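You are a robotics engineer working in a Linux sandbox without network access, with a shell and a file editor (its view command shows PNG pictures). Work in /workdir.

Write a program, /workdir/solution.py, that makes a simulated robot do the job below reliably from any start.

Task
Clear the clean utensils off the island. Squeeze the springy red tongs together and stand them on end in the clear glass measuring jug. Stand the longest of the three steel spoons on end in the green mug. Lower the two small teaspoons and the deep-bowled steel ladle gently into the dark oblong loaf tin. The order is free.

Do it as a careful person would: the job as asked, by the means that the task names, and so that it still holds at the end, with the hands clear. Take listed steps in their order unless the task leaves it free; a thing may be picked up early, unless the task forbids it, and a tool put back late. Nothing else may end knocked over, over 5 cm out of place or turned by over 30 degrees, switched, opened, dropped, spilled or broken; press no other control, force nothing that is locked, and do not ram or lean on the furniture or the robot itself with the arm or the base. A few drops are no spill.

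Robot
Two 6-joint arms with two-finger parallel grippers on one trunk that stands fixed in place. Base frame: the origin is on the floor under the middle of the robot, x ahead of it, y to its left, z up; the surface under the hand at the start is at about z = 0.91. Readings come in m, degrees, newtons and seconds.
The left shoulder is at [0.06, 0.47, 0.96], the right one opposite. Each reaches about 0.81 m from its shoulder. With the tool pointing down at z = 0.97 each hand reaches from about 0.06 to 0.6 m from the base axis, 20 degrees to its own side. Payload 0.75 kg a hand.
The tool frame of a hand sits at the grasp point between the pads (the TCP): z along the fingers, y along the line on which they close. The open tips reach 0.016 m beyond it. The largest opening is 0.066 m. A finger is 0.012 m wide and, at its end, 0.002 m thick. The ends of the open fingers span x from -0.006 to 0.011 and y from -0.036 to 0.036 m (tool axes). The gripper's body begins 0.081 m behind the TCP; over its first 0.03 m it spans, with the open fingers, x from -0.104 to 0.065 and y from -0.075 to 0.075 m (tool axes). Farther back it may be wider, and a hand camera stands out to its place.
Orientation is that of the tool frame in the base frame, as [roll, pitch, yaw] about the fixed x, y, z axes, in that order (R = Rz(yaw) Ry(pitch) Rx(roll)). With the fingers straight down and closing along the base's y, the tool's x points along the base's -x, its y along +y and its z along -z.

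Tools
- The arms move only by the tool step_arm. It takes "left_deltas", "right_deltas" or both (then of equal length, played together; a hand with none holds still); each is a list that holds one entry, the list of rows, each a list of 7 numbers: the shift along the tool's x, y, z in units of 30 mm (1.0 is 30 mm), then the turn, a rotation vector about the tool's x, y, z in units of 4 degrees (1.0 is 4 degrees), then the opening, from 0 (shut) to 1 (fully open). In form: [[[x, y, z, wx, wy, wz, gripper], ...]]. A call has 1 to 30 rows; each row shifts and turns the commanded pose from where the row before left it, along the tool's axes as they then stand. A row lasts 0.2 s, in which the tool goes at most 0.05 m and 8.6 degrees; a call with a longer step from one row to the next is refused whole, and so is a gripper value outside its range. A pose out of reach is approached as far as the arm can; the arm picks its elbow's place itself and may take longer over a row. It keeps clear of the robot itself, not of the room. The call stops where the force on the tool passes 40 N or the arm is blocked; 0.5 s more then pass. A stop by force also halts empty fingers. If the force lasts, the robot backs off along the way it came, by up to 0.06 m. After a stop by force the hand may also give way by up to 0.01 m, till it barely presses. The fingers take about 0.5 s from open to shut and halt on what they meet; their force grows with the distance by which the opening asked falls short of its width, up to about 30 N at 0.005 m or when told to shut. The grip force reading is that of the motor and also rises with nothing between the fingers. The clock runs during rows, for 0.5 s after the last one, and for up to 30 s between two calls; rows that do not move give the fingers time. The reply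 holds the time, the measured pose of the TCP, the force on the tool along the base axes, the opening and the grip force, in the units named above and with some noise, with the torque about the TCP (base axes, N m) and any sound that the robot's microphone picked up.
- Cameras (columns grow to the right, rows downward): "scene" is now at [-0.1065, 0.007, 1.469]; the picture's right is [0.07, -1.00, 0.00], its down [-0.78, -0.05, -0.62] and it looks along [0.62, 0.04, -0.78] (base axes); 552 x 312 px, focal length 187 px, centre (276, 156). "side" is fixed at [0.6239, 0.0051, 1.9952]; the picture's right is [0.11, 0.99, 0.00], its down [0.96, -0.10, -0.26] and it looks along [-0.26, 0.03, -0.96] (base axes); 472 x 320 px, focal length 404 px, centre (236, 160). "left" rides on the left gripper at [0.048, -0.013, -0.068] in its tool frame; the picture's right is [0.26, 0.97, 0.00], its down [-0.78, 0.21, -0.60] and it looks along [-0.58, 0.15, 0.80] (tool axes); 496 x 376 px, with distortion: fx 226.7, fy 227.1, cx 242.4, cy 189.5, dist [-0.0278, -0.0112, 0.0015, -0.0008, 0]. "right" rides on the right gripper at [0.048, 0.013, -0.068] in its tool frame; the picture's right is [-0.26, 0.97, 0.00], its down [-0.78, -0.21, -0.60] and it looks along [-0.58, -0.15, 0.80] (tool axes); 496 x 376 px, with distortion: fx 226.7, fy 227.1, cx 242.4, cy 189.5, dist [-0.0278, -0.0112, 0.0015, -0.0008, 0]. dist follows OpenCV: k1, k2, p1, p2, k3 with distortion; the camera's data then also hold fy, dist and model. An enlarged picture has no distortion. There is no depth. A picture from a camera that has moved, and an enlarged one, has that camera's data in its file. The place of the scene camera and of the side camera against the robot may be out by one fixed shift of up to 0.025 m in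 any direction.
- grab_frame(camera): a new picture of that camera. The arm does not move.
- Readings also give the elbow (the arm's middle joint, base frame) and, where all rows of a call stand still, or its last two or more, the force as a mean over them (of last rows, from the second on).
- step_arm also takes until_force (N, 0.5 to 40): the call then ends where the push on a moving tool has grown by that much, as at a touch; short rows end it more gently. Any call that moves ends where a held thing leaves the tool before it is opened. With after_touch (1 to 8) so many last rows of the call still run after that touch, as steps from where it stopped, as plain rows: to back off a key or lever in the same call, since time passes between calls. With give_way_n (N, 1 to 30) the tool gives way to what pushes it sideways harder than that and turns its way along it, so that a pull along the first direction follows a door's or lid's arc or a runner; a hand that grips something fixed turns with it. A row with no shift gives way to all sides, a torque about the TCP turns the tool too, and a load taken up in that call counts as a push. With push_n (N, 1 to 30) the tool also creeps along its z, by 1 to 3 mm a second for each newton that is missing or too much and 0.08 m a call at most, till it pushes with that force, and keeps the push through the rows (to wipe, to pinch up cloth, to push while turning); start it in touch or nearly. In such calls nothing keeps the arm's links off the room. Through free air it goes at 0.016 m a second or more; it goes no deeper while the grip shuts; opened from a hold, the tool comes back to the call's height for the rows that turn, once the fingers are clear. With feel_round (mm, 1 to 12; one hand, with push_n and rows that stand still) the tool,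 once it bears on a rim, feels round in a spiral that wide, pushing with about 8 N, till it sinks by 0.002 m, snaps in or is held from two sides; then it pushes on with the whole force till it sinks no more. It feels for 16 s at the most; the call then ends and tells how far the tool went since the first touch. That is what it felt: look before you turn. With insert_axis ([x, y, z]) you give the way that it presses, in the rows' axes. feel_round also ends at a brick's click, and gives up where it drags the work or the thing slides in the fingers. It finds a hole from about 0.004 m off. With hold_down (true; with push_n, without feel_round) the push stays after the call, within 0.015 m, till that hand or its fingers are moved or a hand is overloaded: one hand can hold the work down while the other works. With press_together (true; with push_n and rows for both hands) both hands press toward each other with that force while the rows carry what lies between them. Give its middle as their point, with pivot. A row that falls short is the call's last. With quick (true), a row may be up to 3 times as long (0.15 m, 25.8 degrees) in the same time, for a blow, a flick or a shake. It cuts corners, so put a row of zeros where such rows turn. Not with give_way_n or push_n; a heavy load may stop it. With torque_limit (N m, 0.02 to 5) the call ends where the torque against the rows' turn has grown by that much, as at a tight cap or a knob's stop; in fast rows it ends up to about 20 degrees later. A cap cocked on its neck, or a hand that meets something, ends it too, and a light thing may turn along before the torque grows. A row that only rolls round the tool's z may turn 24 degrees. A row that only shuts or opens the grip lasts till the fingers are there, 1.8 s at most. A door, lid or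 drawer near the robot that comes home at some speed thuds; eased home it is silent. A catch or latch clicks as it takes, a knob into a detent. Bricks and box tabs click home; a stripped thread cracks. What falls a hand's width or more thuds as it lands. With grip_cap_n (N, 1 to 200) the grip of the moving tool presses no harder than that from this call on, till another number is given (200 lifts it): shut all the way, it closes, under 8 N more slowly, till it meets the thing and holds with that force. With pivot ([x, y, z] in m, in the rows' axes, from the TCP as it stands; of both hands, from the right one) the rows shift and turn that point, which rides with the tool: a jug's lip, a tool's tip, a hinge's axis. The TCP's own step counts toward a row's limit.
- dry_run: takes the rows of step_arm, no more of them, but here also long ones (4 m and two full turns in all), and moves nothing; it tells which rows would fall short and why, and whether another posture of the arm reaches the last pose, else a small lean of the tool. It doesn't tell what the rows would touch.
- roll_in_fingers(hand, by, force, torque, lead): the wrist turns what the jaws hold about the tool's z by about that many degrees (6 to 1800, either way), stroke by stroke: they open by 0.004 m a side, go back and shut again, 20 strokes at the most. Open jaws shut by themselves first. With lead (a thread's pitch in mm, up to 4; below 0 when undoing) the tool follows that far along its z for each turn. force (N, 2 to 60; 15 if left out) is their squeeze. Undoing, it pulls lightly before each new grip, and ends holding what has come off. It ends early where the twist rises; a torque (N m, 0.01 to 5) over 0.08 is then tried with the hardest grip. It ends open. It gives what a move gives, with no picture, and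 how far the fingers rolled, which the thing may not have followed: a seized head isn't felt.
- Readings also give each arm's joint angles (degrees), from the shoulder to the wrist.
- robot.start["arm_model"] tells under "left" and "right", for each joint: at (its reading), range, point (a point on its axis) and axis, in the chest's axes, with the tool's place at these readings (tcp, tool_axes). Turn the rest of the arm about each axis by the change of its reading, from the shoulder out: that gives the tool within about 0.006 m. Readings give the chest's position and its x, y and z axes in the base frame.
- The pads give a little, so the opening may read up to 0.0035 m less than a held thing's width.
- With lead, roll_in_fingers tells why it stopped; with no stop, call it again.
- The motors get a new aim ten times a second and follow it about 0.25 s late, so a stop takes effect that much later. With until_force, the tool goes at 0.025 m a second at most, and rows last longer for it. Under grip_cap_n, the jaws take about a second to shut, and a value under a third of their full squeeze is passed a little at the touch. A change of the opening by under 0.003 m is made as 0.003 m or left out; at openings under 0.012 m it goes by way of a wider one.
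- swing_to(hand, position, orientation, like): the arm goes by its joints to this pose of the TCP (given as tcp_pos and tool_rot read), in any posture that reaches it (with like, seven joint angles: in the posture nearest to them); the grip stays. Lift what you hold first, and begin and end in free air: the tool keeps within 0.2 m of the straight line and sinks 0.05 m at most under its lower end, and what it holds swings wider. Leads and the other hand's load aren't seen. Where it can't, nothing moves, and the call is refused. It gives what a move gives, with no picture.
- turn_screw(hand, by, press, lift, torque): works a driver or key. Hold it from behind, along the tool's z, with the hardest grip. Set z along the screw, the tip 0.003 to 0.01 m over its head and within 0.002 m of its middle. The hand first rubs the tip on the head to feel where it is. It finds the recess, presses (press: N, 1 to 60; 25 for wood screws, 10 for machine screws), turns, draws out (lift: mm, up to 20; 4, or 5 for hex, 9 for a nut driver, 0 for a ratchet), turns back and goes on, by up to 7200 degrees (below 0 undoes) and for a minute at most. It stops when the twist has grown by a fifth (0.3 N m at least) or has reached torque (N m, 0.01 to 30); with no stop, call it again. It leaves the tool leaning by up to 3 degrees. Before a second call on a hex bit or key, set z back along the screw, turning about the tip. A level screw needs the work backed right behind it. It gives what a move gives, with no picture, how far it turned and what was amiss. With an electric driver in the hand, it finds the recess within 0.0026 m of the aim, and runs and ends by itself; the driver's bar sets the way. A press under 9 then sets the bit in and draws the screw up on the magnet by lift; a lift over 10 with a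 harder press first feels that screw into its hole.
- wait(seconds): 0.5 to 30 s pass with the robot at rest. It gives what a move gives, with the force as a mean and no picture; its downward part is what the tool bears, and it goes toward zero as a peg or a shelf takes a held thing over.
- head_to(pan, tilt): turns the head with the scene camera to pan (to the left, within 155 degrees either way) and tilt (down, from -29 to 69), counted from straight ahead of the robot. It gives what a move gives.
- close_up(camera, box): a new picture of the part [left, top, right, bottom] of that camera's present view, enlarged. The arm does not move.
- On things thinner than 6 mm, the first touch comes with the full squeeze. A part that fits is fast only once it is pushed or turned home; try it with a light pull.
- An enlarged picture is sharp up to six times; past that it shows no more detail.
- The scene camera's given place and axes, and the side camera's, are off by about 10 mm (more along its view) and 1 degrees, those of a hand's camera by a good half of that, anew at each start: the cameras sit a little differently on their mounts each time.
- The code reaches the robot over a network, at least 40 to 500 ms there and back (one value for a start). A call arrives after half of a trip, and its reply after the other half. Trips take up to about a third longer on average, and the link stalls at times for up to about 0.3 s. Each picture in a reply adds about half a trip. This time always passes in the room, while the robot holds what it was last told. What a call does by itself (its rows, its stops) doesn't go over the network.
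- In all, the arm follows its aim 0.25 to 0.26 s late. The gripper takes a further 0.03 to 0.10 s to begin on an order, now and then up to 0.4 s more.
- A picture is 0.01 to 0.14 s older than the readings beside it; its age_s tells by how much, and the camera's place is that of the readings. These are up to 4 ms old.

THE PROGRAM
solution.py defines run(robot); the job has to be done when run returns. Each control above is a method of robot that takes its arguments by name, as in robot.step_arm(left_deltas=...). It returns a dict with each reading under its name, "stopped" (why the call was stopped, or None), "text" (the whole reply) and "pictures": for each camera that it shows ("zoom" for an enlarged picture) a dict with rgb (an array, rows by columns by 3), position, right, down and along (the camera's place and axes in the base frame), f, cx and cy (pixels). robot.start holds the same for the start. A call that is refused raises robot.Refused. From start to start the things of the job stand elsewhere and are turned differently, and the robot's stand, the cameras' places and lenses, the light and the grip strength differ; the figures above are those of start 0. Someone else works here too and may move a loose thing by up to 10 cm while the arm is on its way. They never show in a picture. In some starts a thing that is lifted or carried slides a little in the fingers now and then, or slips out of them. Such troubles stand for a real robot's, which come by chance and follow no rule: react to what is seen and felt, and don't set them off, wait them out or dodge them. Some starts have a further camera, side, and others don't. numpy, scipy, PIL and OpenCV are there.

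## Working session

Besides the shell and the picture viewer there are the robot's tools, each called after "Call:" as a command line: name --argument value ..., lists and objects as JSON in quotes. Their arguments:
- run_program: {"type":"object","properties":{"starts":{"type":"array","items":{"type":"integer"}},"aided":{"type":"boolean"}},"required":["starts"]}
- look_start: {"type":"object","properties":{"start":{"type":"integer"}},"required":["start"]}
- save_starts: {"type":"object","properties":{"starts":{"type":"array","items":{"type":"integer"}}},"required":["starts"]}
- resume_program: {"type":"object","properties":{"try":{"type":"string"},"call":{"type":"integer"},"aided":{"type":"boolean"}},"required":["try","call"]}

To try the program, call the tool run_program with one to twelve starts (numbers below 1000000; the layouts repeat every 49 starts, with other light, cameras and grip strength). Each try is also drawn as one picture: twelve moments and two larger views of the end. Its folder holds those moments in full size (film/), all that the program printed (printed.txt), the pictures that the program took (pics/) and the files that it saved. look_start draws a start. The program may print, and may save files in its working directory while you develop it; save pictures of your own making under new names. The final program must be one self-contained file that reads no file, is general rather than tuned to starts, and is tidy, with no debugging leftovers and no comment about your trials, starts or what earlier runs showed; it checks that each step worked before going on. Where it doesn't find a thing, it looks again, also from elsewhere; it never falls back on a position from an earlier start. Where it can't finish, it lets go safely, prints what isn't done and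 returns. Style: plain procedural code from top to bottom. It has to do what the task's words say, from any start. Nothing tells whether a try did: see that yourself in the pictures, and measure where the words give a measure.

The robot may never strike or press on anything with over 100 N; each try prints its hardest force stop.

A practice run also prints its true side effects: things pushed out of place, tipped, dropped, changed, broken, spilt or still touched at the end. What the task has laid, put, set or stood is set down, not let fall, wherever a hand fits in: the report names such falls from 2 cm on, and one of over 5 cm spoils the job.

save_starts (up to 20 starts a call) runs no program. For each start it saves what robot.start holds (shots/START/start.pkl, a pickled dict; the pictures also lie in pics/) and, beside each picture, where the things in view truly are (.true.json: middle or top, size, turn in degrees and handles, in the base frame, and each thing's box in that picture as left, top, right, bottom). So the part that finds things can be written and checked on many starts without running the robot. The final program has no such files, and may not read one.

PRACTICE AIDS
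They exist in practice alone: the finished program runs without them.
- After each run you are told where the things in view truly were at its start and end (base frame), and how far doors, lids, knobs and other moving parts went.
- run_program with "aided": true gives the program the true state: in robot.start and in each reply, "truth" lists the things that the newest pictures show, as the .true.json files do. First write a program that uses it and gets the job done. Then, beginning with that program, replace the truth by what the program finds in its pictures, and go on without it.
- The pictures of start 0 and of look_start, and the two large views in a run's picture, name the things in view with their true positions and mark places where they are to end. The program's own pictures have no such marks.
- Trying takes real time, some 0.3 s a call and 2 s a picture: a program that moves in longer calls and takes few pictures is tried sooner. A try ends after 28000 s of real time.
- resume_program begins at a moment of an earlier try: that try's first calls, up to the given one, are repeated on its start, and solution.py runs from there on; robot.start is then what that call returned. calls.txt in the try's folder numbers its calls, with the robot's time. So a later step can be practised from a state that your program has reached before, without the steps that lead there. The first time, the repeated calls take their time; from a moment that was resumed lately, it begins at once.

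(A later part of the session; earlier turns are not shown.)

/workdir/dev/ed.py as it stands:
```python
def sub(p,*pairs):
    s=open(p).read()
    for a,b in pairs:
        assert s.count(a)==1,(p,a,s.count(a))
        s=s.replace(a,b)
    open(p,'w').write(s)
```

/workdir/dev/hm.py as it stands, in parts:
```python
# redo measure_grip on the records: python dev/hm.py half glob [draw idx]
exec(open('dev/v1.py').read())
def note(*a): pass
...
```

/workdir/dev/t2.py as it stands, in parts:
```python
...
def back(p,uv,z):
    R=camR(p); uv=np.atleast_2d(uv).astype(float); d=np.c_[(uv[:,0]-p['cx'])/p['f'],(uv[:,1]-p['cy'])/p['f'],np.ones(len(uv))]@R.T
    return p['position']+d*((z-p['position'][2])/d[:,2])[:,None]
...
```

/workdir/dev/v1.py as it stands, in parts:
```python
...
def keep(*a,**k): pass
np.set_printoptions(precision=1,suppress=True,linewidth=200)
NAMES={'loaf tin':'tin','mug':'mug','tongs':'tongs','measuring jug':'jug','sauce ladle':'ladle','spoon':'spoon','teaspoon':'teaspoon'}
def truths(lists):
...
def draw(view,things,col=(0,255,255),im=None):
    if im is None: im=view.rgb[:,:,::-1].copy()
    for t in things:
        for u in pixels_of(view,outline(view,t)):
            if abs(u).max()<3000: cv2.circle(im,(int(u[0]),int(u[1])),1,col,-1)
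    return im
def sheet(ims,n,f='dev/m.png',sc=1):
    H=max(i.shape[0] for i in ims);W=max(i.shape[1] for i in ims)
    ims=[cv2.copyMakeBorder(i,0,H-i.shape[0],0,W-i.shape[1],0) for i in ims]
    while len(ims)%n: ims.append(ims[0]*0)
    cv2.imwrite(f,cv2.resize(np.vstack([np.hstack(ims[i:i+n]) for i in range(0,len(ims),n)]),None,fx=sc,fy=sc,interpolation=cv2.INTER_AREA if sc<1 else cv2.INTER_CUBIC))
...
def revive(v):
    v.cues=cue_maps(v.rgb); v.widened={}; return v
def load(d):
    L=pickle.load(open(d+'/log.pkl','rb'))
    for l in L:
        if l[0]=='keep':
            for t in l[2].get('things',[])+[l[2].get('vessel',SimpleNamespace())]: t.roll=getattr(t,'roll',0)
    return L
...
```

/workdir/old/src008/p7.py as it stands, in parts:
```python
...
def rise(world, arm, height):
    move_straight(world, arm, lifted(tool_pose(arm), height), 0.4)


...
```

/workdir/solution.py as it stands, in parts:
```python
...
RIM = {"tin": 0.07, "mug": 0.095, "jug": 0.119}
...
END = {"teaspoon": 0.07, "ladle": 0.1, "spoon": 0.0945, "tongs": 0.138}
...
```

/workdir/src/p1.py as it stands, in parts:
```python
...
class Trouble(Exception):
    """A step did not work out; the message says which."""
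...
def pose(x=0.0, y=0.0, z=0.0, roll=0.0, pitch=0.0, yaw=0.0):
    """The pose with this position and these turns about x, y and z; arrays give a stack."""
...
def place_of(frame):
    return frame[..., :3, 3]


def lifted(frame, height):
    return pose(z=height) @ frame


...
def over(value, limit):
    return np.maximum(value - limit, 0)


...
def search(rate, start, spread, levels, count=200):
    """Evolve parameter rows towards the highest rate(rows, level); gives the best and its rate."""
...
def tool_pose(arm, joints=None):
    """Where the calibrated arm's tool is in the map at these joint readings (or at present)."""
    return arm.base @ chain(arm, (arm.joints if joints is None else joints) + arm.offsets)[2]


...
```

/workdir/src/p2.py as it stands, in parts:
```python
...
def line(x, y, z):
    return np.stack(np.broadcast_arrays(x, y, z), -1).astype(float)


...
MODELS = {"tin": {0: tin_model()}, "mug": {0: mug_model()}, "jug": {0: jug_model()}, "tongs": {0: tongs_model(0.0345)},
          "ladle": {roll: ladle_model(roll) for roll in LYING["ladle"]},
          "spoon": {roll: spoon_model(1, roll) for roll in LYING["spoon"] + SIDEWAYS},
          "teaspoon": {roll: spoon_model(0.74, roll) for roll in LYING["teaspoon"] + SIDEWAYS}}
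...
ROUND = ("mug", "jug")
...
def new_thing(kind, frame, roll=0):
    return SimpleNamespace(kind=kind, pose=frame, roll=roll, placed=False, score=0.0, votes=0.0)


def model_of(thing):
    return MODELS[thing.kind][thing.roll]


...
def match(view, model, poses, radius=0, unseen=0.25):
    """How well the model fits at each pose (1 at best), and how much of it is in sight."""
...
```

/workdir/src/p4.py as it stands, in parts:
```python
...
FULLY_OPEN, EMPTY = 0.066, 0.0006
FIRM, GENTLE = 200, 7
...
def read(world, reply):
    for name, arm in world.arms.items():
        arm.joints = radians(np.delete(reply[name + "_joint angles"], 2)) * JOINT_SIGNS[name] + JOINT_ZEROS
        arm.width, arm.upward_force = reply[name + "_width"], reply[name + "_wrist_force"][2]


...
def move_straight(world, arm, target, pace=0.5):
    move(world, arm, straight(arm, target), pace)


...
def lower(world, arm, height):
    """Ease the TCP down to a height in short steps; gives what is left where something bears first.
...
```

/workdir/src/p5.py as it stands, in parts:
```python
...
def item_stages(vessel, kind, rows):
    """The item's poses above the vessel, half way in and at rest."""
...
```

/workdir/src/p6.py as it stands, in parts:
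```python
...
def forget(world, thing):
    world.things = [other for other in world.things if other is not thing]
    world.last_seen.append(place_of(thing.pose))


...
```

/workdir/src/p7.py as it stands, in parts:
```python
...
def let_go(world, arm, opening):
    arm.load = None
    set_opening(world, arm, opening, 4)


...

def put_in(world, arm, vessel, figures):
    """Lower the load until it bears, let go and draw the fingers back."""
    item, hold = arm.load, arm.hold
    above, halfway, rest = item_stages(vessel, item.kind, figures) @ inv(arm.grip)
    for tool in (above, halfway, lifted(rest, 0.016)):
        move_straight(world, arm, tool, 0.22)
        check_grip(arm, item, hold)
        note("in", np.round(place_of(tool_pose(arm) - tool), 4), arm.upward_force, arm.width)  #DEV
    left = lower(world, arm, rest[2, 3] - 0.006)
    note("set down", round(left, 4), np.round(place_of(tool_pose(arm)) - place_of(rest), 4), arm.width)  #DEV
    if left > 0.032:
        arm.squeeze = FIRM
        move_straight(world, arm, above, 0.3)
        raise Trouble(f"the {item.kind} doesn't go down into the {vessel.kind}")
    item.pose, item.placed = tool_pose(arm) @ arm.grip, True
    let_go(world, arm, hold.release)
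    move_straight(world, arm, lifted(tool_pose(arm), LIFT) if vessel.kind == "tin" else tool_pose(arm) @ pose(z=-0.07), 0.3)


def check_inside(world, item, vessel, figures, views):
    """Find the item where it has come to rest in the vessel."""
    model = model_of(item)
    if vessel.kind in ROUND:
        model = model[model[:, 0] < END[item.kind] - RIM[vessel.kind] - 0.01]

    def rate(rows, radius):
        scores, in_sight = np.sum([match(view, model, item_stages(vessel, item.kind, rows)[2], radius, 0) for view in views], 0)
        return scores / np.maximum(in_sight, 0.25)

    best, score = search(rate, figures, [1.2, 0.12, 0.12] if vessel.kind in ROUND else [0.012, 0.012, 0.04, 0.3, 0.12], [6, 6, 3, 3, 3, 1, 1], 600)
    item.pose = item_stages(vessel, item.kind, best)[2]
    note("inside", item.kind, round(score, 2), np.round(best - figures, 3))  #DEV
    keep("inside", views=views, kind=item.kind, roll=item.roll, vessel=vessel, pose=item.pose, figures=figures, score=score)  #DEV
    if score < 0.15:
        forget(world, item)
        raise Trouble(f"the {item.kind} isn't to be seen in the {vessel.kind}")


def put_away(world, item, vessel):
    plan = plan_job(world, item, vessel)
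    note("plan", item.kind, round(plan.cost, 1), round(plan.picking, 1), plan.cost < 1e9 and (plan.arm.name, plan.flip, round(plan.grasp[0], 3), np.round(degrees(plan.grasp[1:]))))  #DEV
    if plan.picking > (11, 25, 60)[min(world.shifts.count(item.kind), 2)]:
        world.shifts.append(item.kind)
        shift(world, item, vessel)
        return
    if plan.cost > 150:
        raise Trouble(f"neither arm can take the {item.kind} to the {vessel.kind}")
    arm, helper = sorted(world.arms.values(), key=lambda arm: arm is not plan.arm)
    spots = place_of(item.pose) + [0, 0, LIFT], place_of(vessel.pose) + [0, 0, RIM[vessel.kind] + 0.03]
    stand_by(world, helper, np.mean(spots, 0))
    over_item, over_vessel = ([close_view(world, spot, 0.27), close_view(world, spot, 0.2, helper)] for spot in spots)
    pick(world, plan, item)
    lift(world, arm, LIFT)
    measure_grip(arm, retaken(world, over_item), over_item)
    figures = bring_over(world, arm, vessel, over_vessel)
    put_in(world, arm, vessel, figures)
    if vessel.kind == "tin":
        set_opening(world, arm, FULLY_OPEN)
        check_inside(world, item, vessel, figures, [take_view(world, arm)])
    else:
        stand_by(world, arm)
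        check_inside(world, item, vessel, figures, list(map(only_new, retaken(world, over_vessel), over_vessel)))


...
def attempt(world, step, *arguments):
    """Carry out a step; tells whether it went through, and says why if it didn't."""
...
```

View /workdir/dev/m.png

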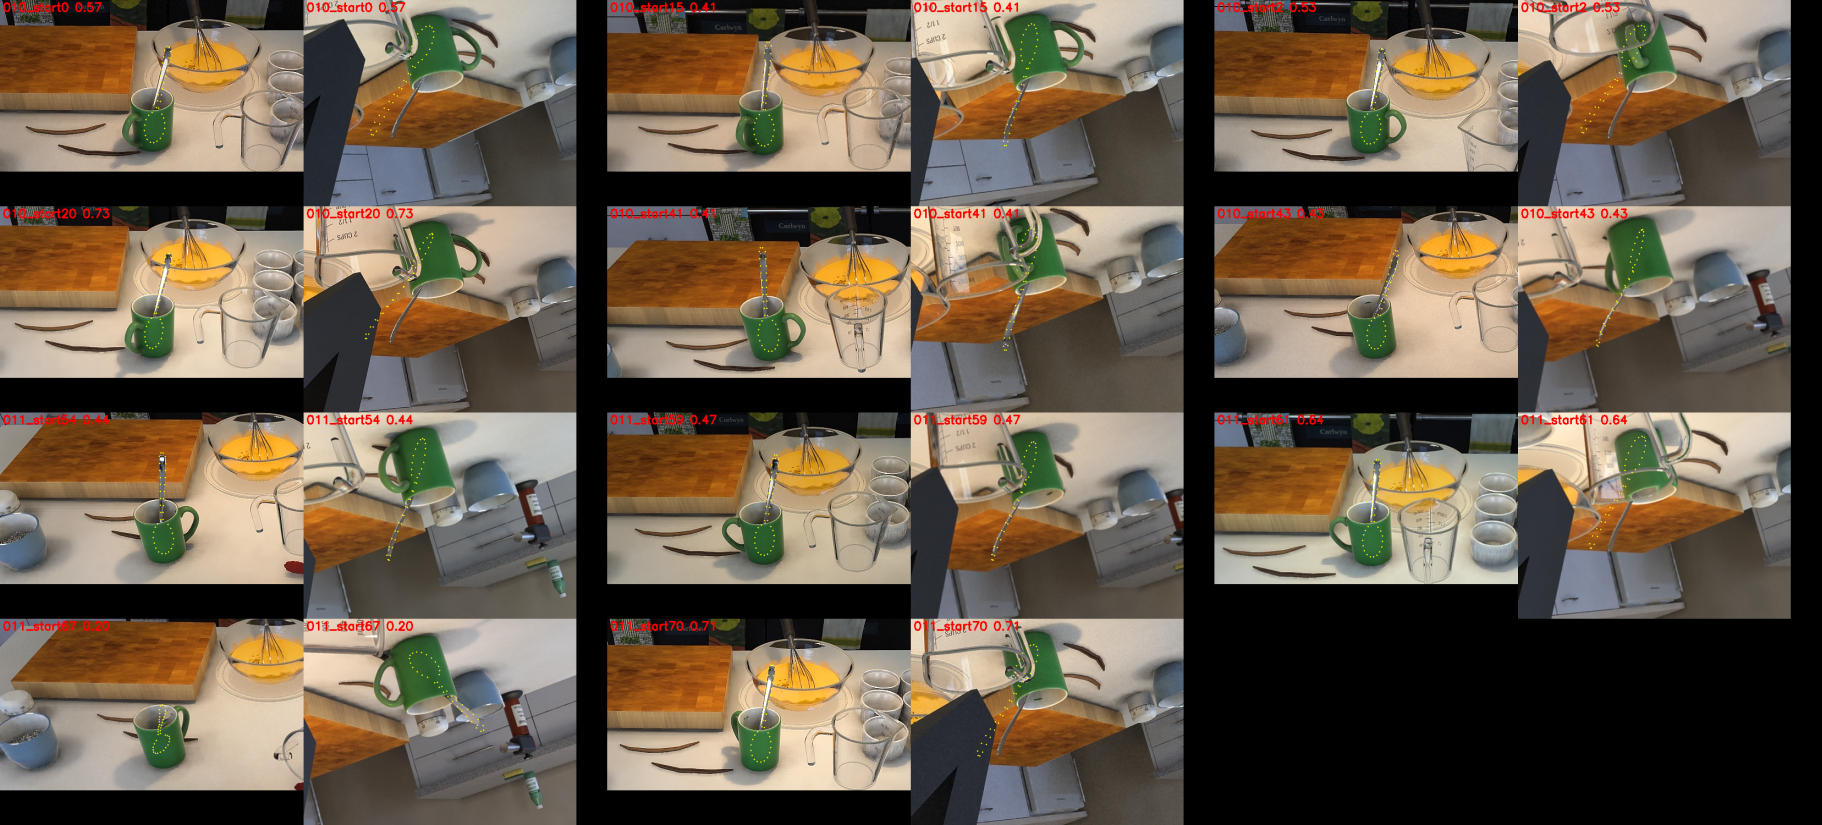

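```bash
cd /workdir; export OMP_NUM_THREADS=1; python - <<'E'
exec(open('dev/ed.py').read())
s=open('src/p7.py').read()
a=s.index('def put_in('); b=s.index('def put_away(')
s=s[:a]+'''def put_in(world, arm, vessel, figures):
    """Lower the load until it bears, let go and draw the fingers back."""
    item = arm.load
    above, halfway, rest = item_stages(vessel, item.kind, figures) @ inv(arm.grip)
    for tool in (above, halfway, lifted(rest, 0.016)):
        if not attempt(world, move_straight, arm, tool, 0.22) or tool_pose(arm)[2, 3] > tool[2, 3] + 0.01:
            break
        note("in", np.round(place_of(tool_pose(arm) - tool), 4), arm.upward_force, arm.width)  #DEV
    if arm.width > EMPTY and lower(world, arm, rest[2, 3] - 0.006) > 0.032:
        arm.squeeze = FIRM
        move_straight(world, arm, above, 0.3)
        raise Trouble(f"the {item.kind} doesn't go down into the {vessel.kind}")
    note("set down", round(tool_pose(arm)[2, 3] - rest[2, 3] + 0.006, 4), np.round(place_of(tool_pose(arm)) - place_of(rest), 4), arm.width)  #DEV
    item.pose, item.placed = tool_pose(arm) @ arm.grip, True
    let_go(world, arm, arm.hold.release)
    if vessel.kind == "tin":
        rise(world, arm, above[2, 3] + 0.015 - tool_pose(arm)[2, 3])
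    else:
        move_straight(world, arm, tool_pose(arm) @ pose(z=-0.07), 0.3)


def check_inside(world, item, vessel, figures, views):
    """Find the item where it has come to rest in the vessel."""
    if vessel.kind in ROUND:
        model = MODELS[item.kind][0]
        models = [model[model[:, 0] < END[item.kind] - RIM[vessel.kind] - 0.01]]
        starts, spread = line(np.arange(0, 2 * pi, 0.5), radians(22), 0), [0.5, 0.1, 0.1]
    else:
        models, starts, spread = MODELS[item.kind].values(), figures, [0.012, 0.012, 0.04, 0.1, 0.12]
    fits = []
    for model in models:
        def rate(rows, radius):
            poses = item_stages(vessel, item.kind, rows)[2]
            return np.mean([match(view, model, poses, radius, 0)[0] for view in views], 0) / over(model[:, 7], 0).sum()

        fits.append(search(rate, starts, spread, [6, 6, 3, 3, 3, 1, 1], 500))
    best, score = max(fits, key=lambda fit: fit[1])
    item.pose = item_stages(vessel, item.kind, best)[2]
    note("inside", item.kind, round(score, 2), np.round(best - figures, 3))  #DEV
    keep("inside", views=views, kind=item.kind, roll=item.roll, vessel=vessel, pose=item.pose, figures=figures, score=score)  #DEV
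    if score < 0.15:
        forget(world, item)
        raise Trouble(f"the {item.kind} isn't to be seen in the {vessel.kind}")


'''+s[b:]
open('src/p7.py','w').write(s)
E
cat > dev/iv.py <<'E'
# redo inside: python dev/iv.py kind globs
exec(open('dev/v1.py').read())
N=[]
def note(*a): N.append(a)
ims=[]; S={}
for d in sorted(sum([glob.glob(g) for g in sys.argv[2].split(',')],[])):
    try: L=load(d)
    except Exception: continue
    H=[l[2] for l in L if l[0]=='keep' and l[1]=='held']; first=True
    for l in L:
        if l[0]=='keep' and l[1]=='held': before=l[2]['before']
        if l[0]=='keep' and l[1]=='inside':
            h=l[2]; item=new_thing(h['kind'],h['pose'],h['roll']); w=SimpleNamespace(things=[],last_seen=[])
            V=[revive(v) for v in h['views']]
            if len(V)==2: V=list(map(only_new,V,before))
            def go(item,fig):
                try: check_inside(w,item,h['vessel'],fig,V)
                except Trouble: pass
                return round(float(N[-1][2]),2)
            sc=go(item,h['figures']); S.setdefault(item.kind,[]).append(sc)
            if first:
                S.setdefault('false ladle',[]).append(go(new_thing('ladle',h['pose']),h['figures']*[0,0,0,0,1]))
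                S.setdefault('false teaspoon',[]).append(go(new_thing('teaspoon',h['pose']),h['figures']*[1,-1,1,-1,1]))
            first=False
            if item.kind==sys.argv[1]:
                for v in h['views']:
                    im=draw(v,[item]); cv2.putText(im,'%s %.2f'%(d[5:],sc),(5,20),0,0.7,(0,0,255),2); ims.append(im)
for k in S: print(k,S[k])
sheet(ims,6,sc=0.55)
E
python dev/iv.py spoon 'runs/01*'
```

```text
teaspoon [0.71, 0.55, 0.68, 0.68, 0.67, 0.7, 0.67, 0.73, 0.56, 0.56, 0.67, 0.41, 0.52, 0.64, 0.71, 0.65, 0.65, 0.67, 0.45, 0.65, 0.66, 0.46]
false ladle [0.39, 0.4, 0.41, 0.41, 0.35, 0.35, 0.33, 0.4, 0.41, 0.27, 0.4]
false teaspoon [0.71, 0.66, 0.68, 0.67, 0.54, 0.66, 0.53, 0.71, 0.65, 0.46, 0.67]
ladle [0.47, 0.47, 0.5, 0.41, 0.48, 0.45, 0.34, 0.45, 0.5, 0.55, 0.45]
spoon [0.44, 0.41, 0.5, 0.39, 0.41, 0.43, 0.44, 0.47, 0.38, 0.2, 0.36]
tongs [0.91, 0.92, 0.87, 0.89, 0.88, 0.91, 0.88, 0.87, 0.89, 0.89]
```

View /workdir/dev/m.png

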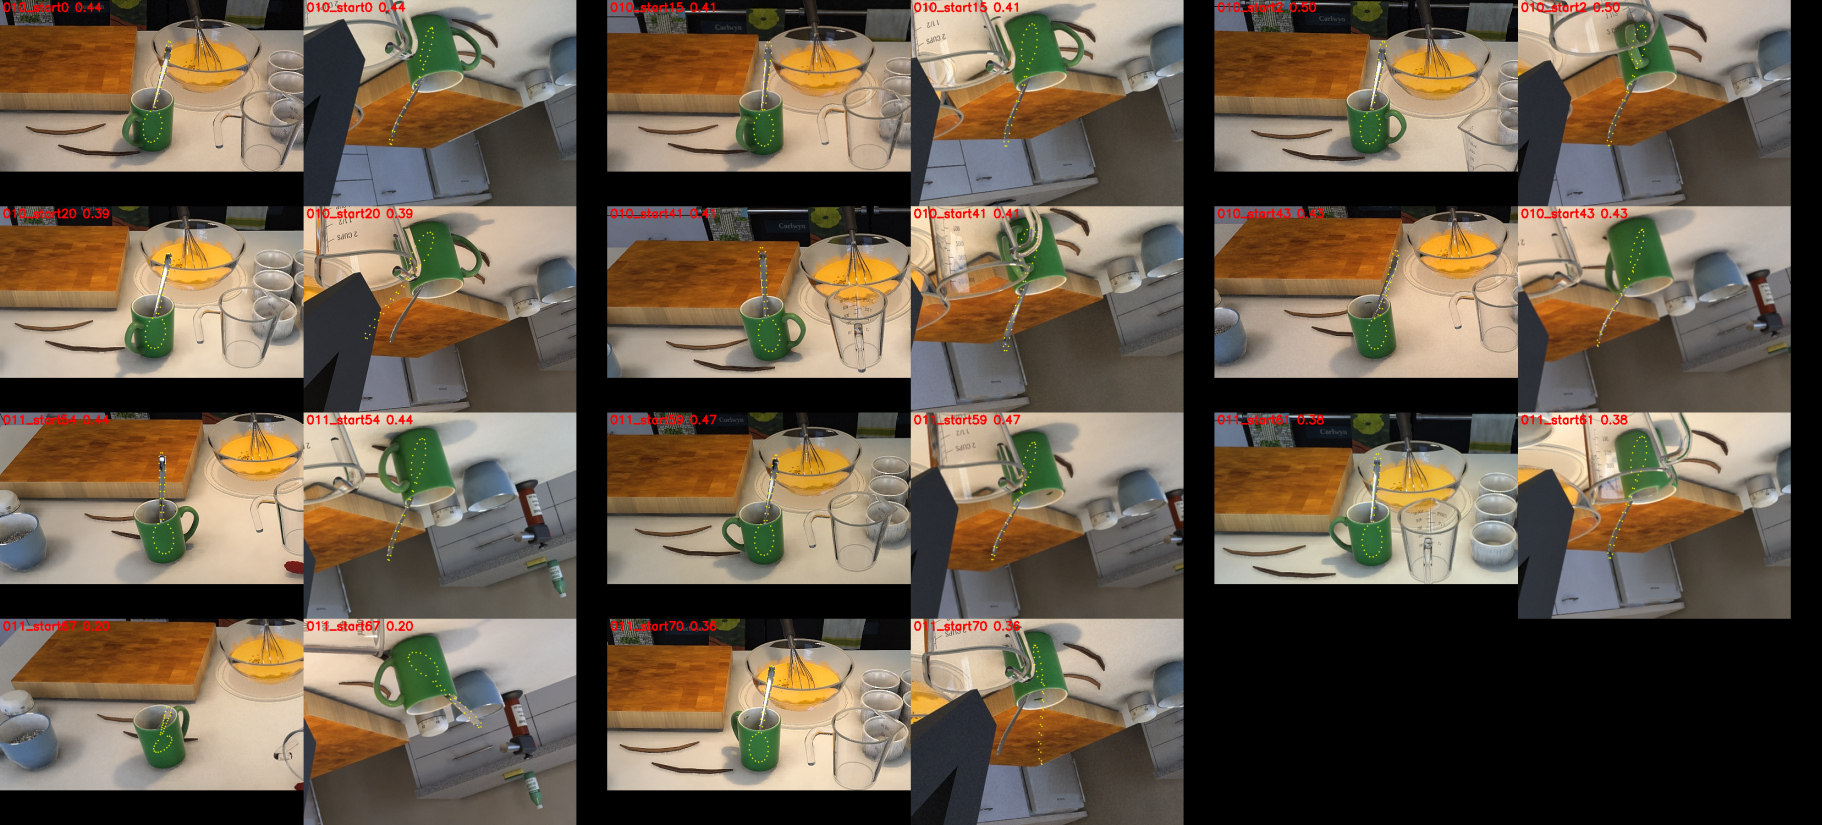

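```bash
cd /workdir; export OMP_NUM_THREADS=1; python - <<'E'
s=open('src/p7.py').read()
a=s.index('def check_inside('); b=s.index('    item.pose = item_stages(vessel, item.kind, best)[2]')
s=s[:a]+'''def check_inside(world, item, vessel, figures, views):
    """Find the item where it has come to rest in the vessel."""
    model, starts, spread = model_of(item), figures, [0.012, 0.012, 0.04, 0.3, 0.12]
    if vessel.kind in ROUND:
        model = model[model[:, 0] < END[item.kind] - RIM[vessel.kind] - 0.01]
        starts, spread = line(np.arange(0, 2 * pi, 0.5), radians(22), 0), [0.5, 0.1, 0.1]

    def rate(rows, radius):
        poses = item_stages(vessel, item.kind, rows)[2]
        return np.mean([match(view, model, poses, radius, 0)[0] for view in views], 0) / over(model[:, 7], 0).sum()

    best, score = search(rate, starts, spread, [6, 6, 6, 3, 3, 3, 3], 900)
'''+s[b:]
open('src/p7.py','w').write(s)
E
python dev/iv.py spoon 'runs/01*'
```

```text
teaspoon [0.88, 0.77, 0.87, 0.85, 0.85, 0.83, 0.84, 0.88, 0.66, 0.65, 0.86, 0.49, 0.68, 0.81, 0.89, 0.85, 0.85, 0.87, 0.54, 0.78, 0.86, 0.64]
false ladle [0.52, 0.51, 0.52, 0.55, 0.45, 0.45, 0.41, 0.44, 0.51, 0.36, 0.45]
false teaspoon [0.88, 0.87, 0.85, 0.84, 0.67, 0.86, 0.68, 0.89, 0.85, 0.54, 0.86]
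ladle [0.61, 0.57, 0.58, 0.53, 0.65, 0.57, 0.38, 0.55, 0.67, 0.62, 0.58]
spoon [0.6, 0.54, 0.62, 0.46, 0.56, 0.58, 0.63, 0.62, 0.5, 0.4, 0.47]
tongs [0.93, 0.96, 0.89, 0.9, 0.89, 0.91, 0.9, 0.91, 0.92, 0.91]
```

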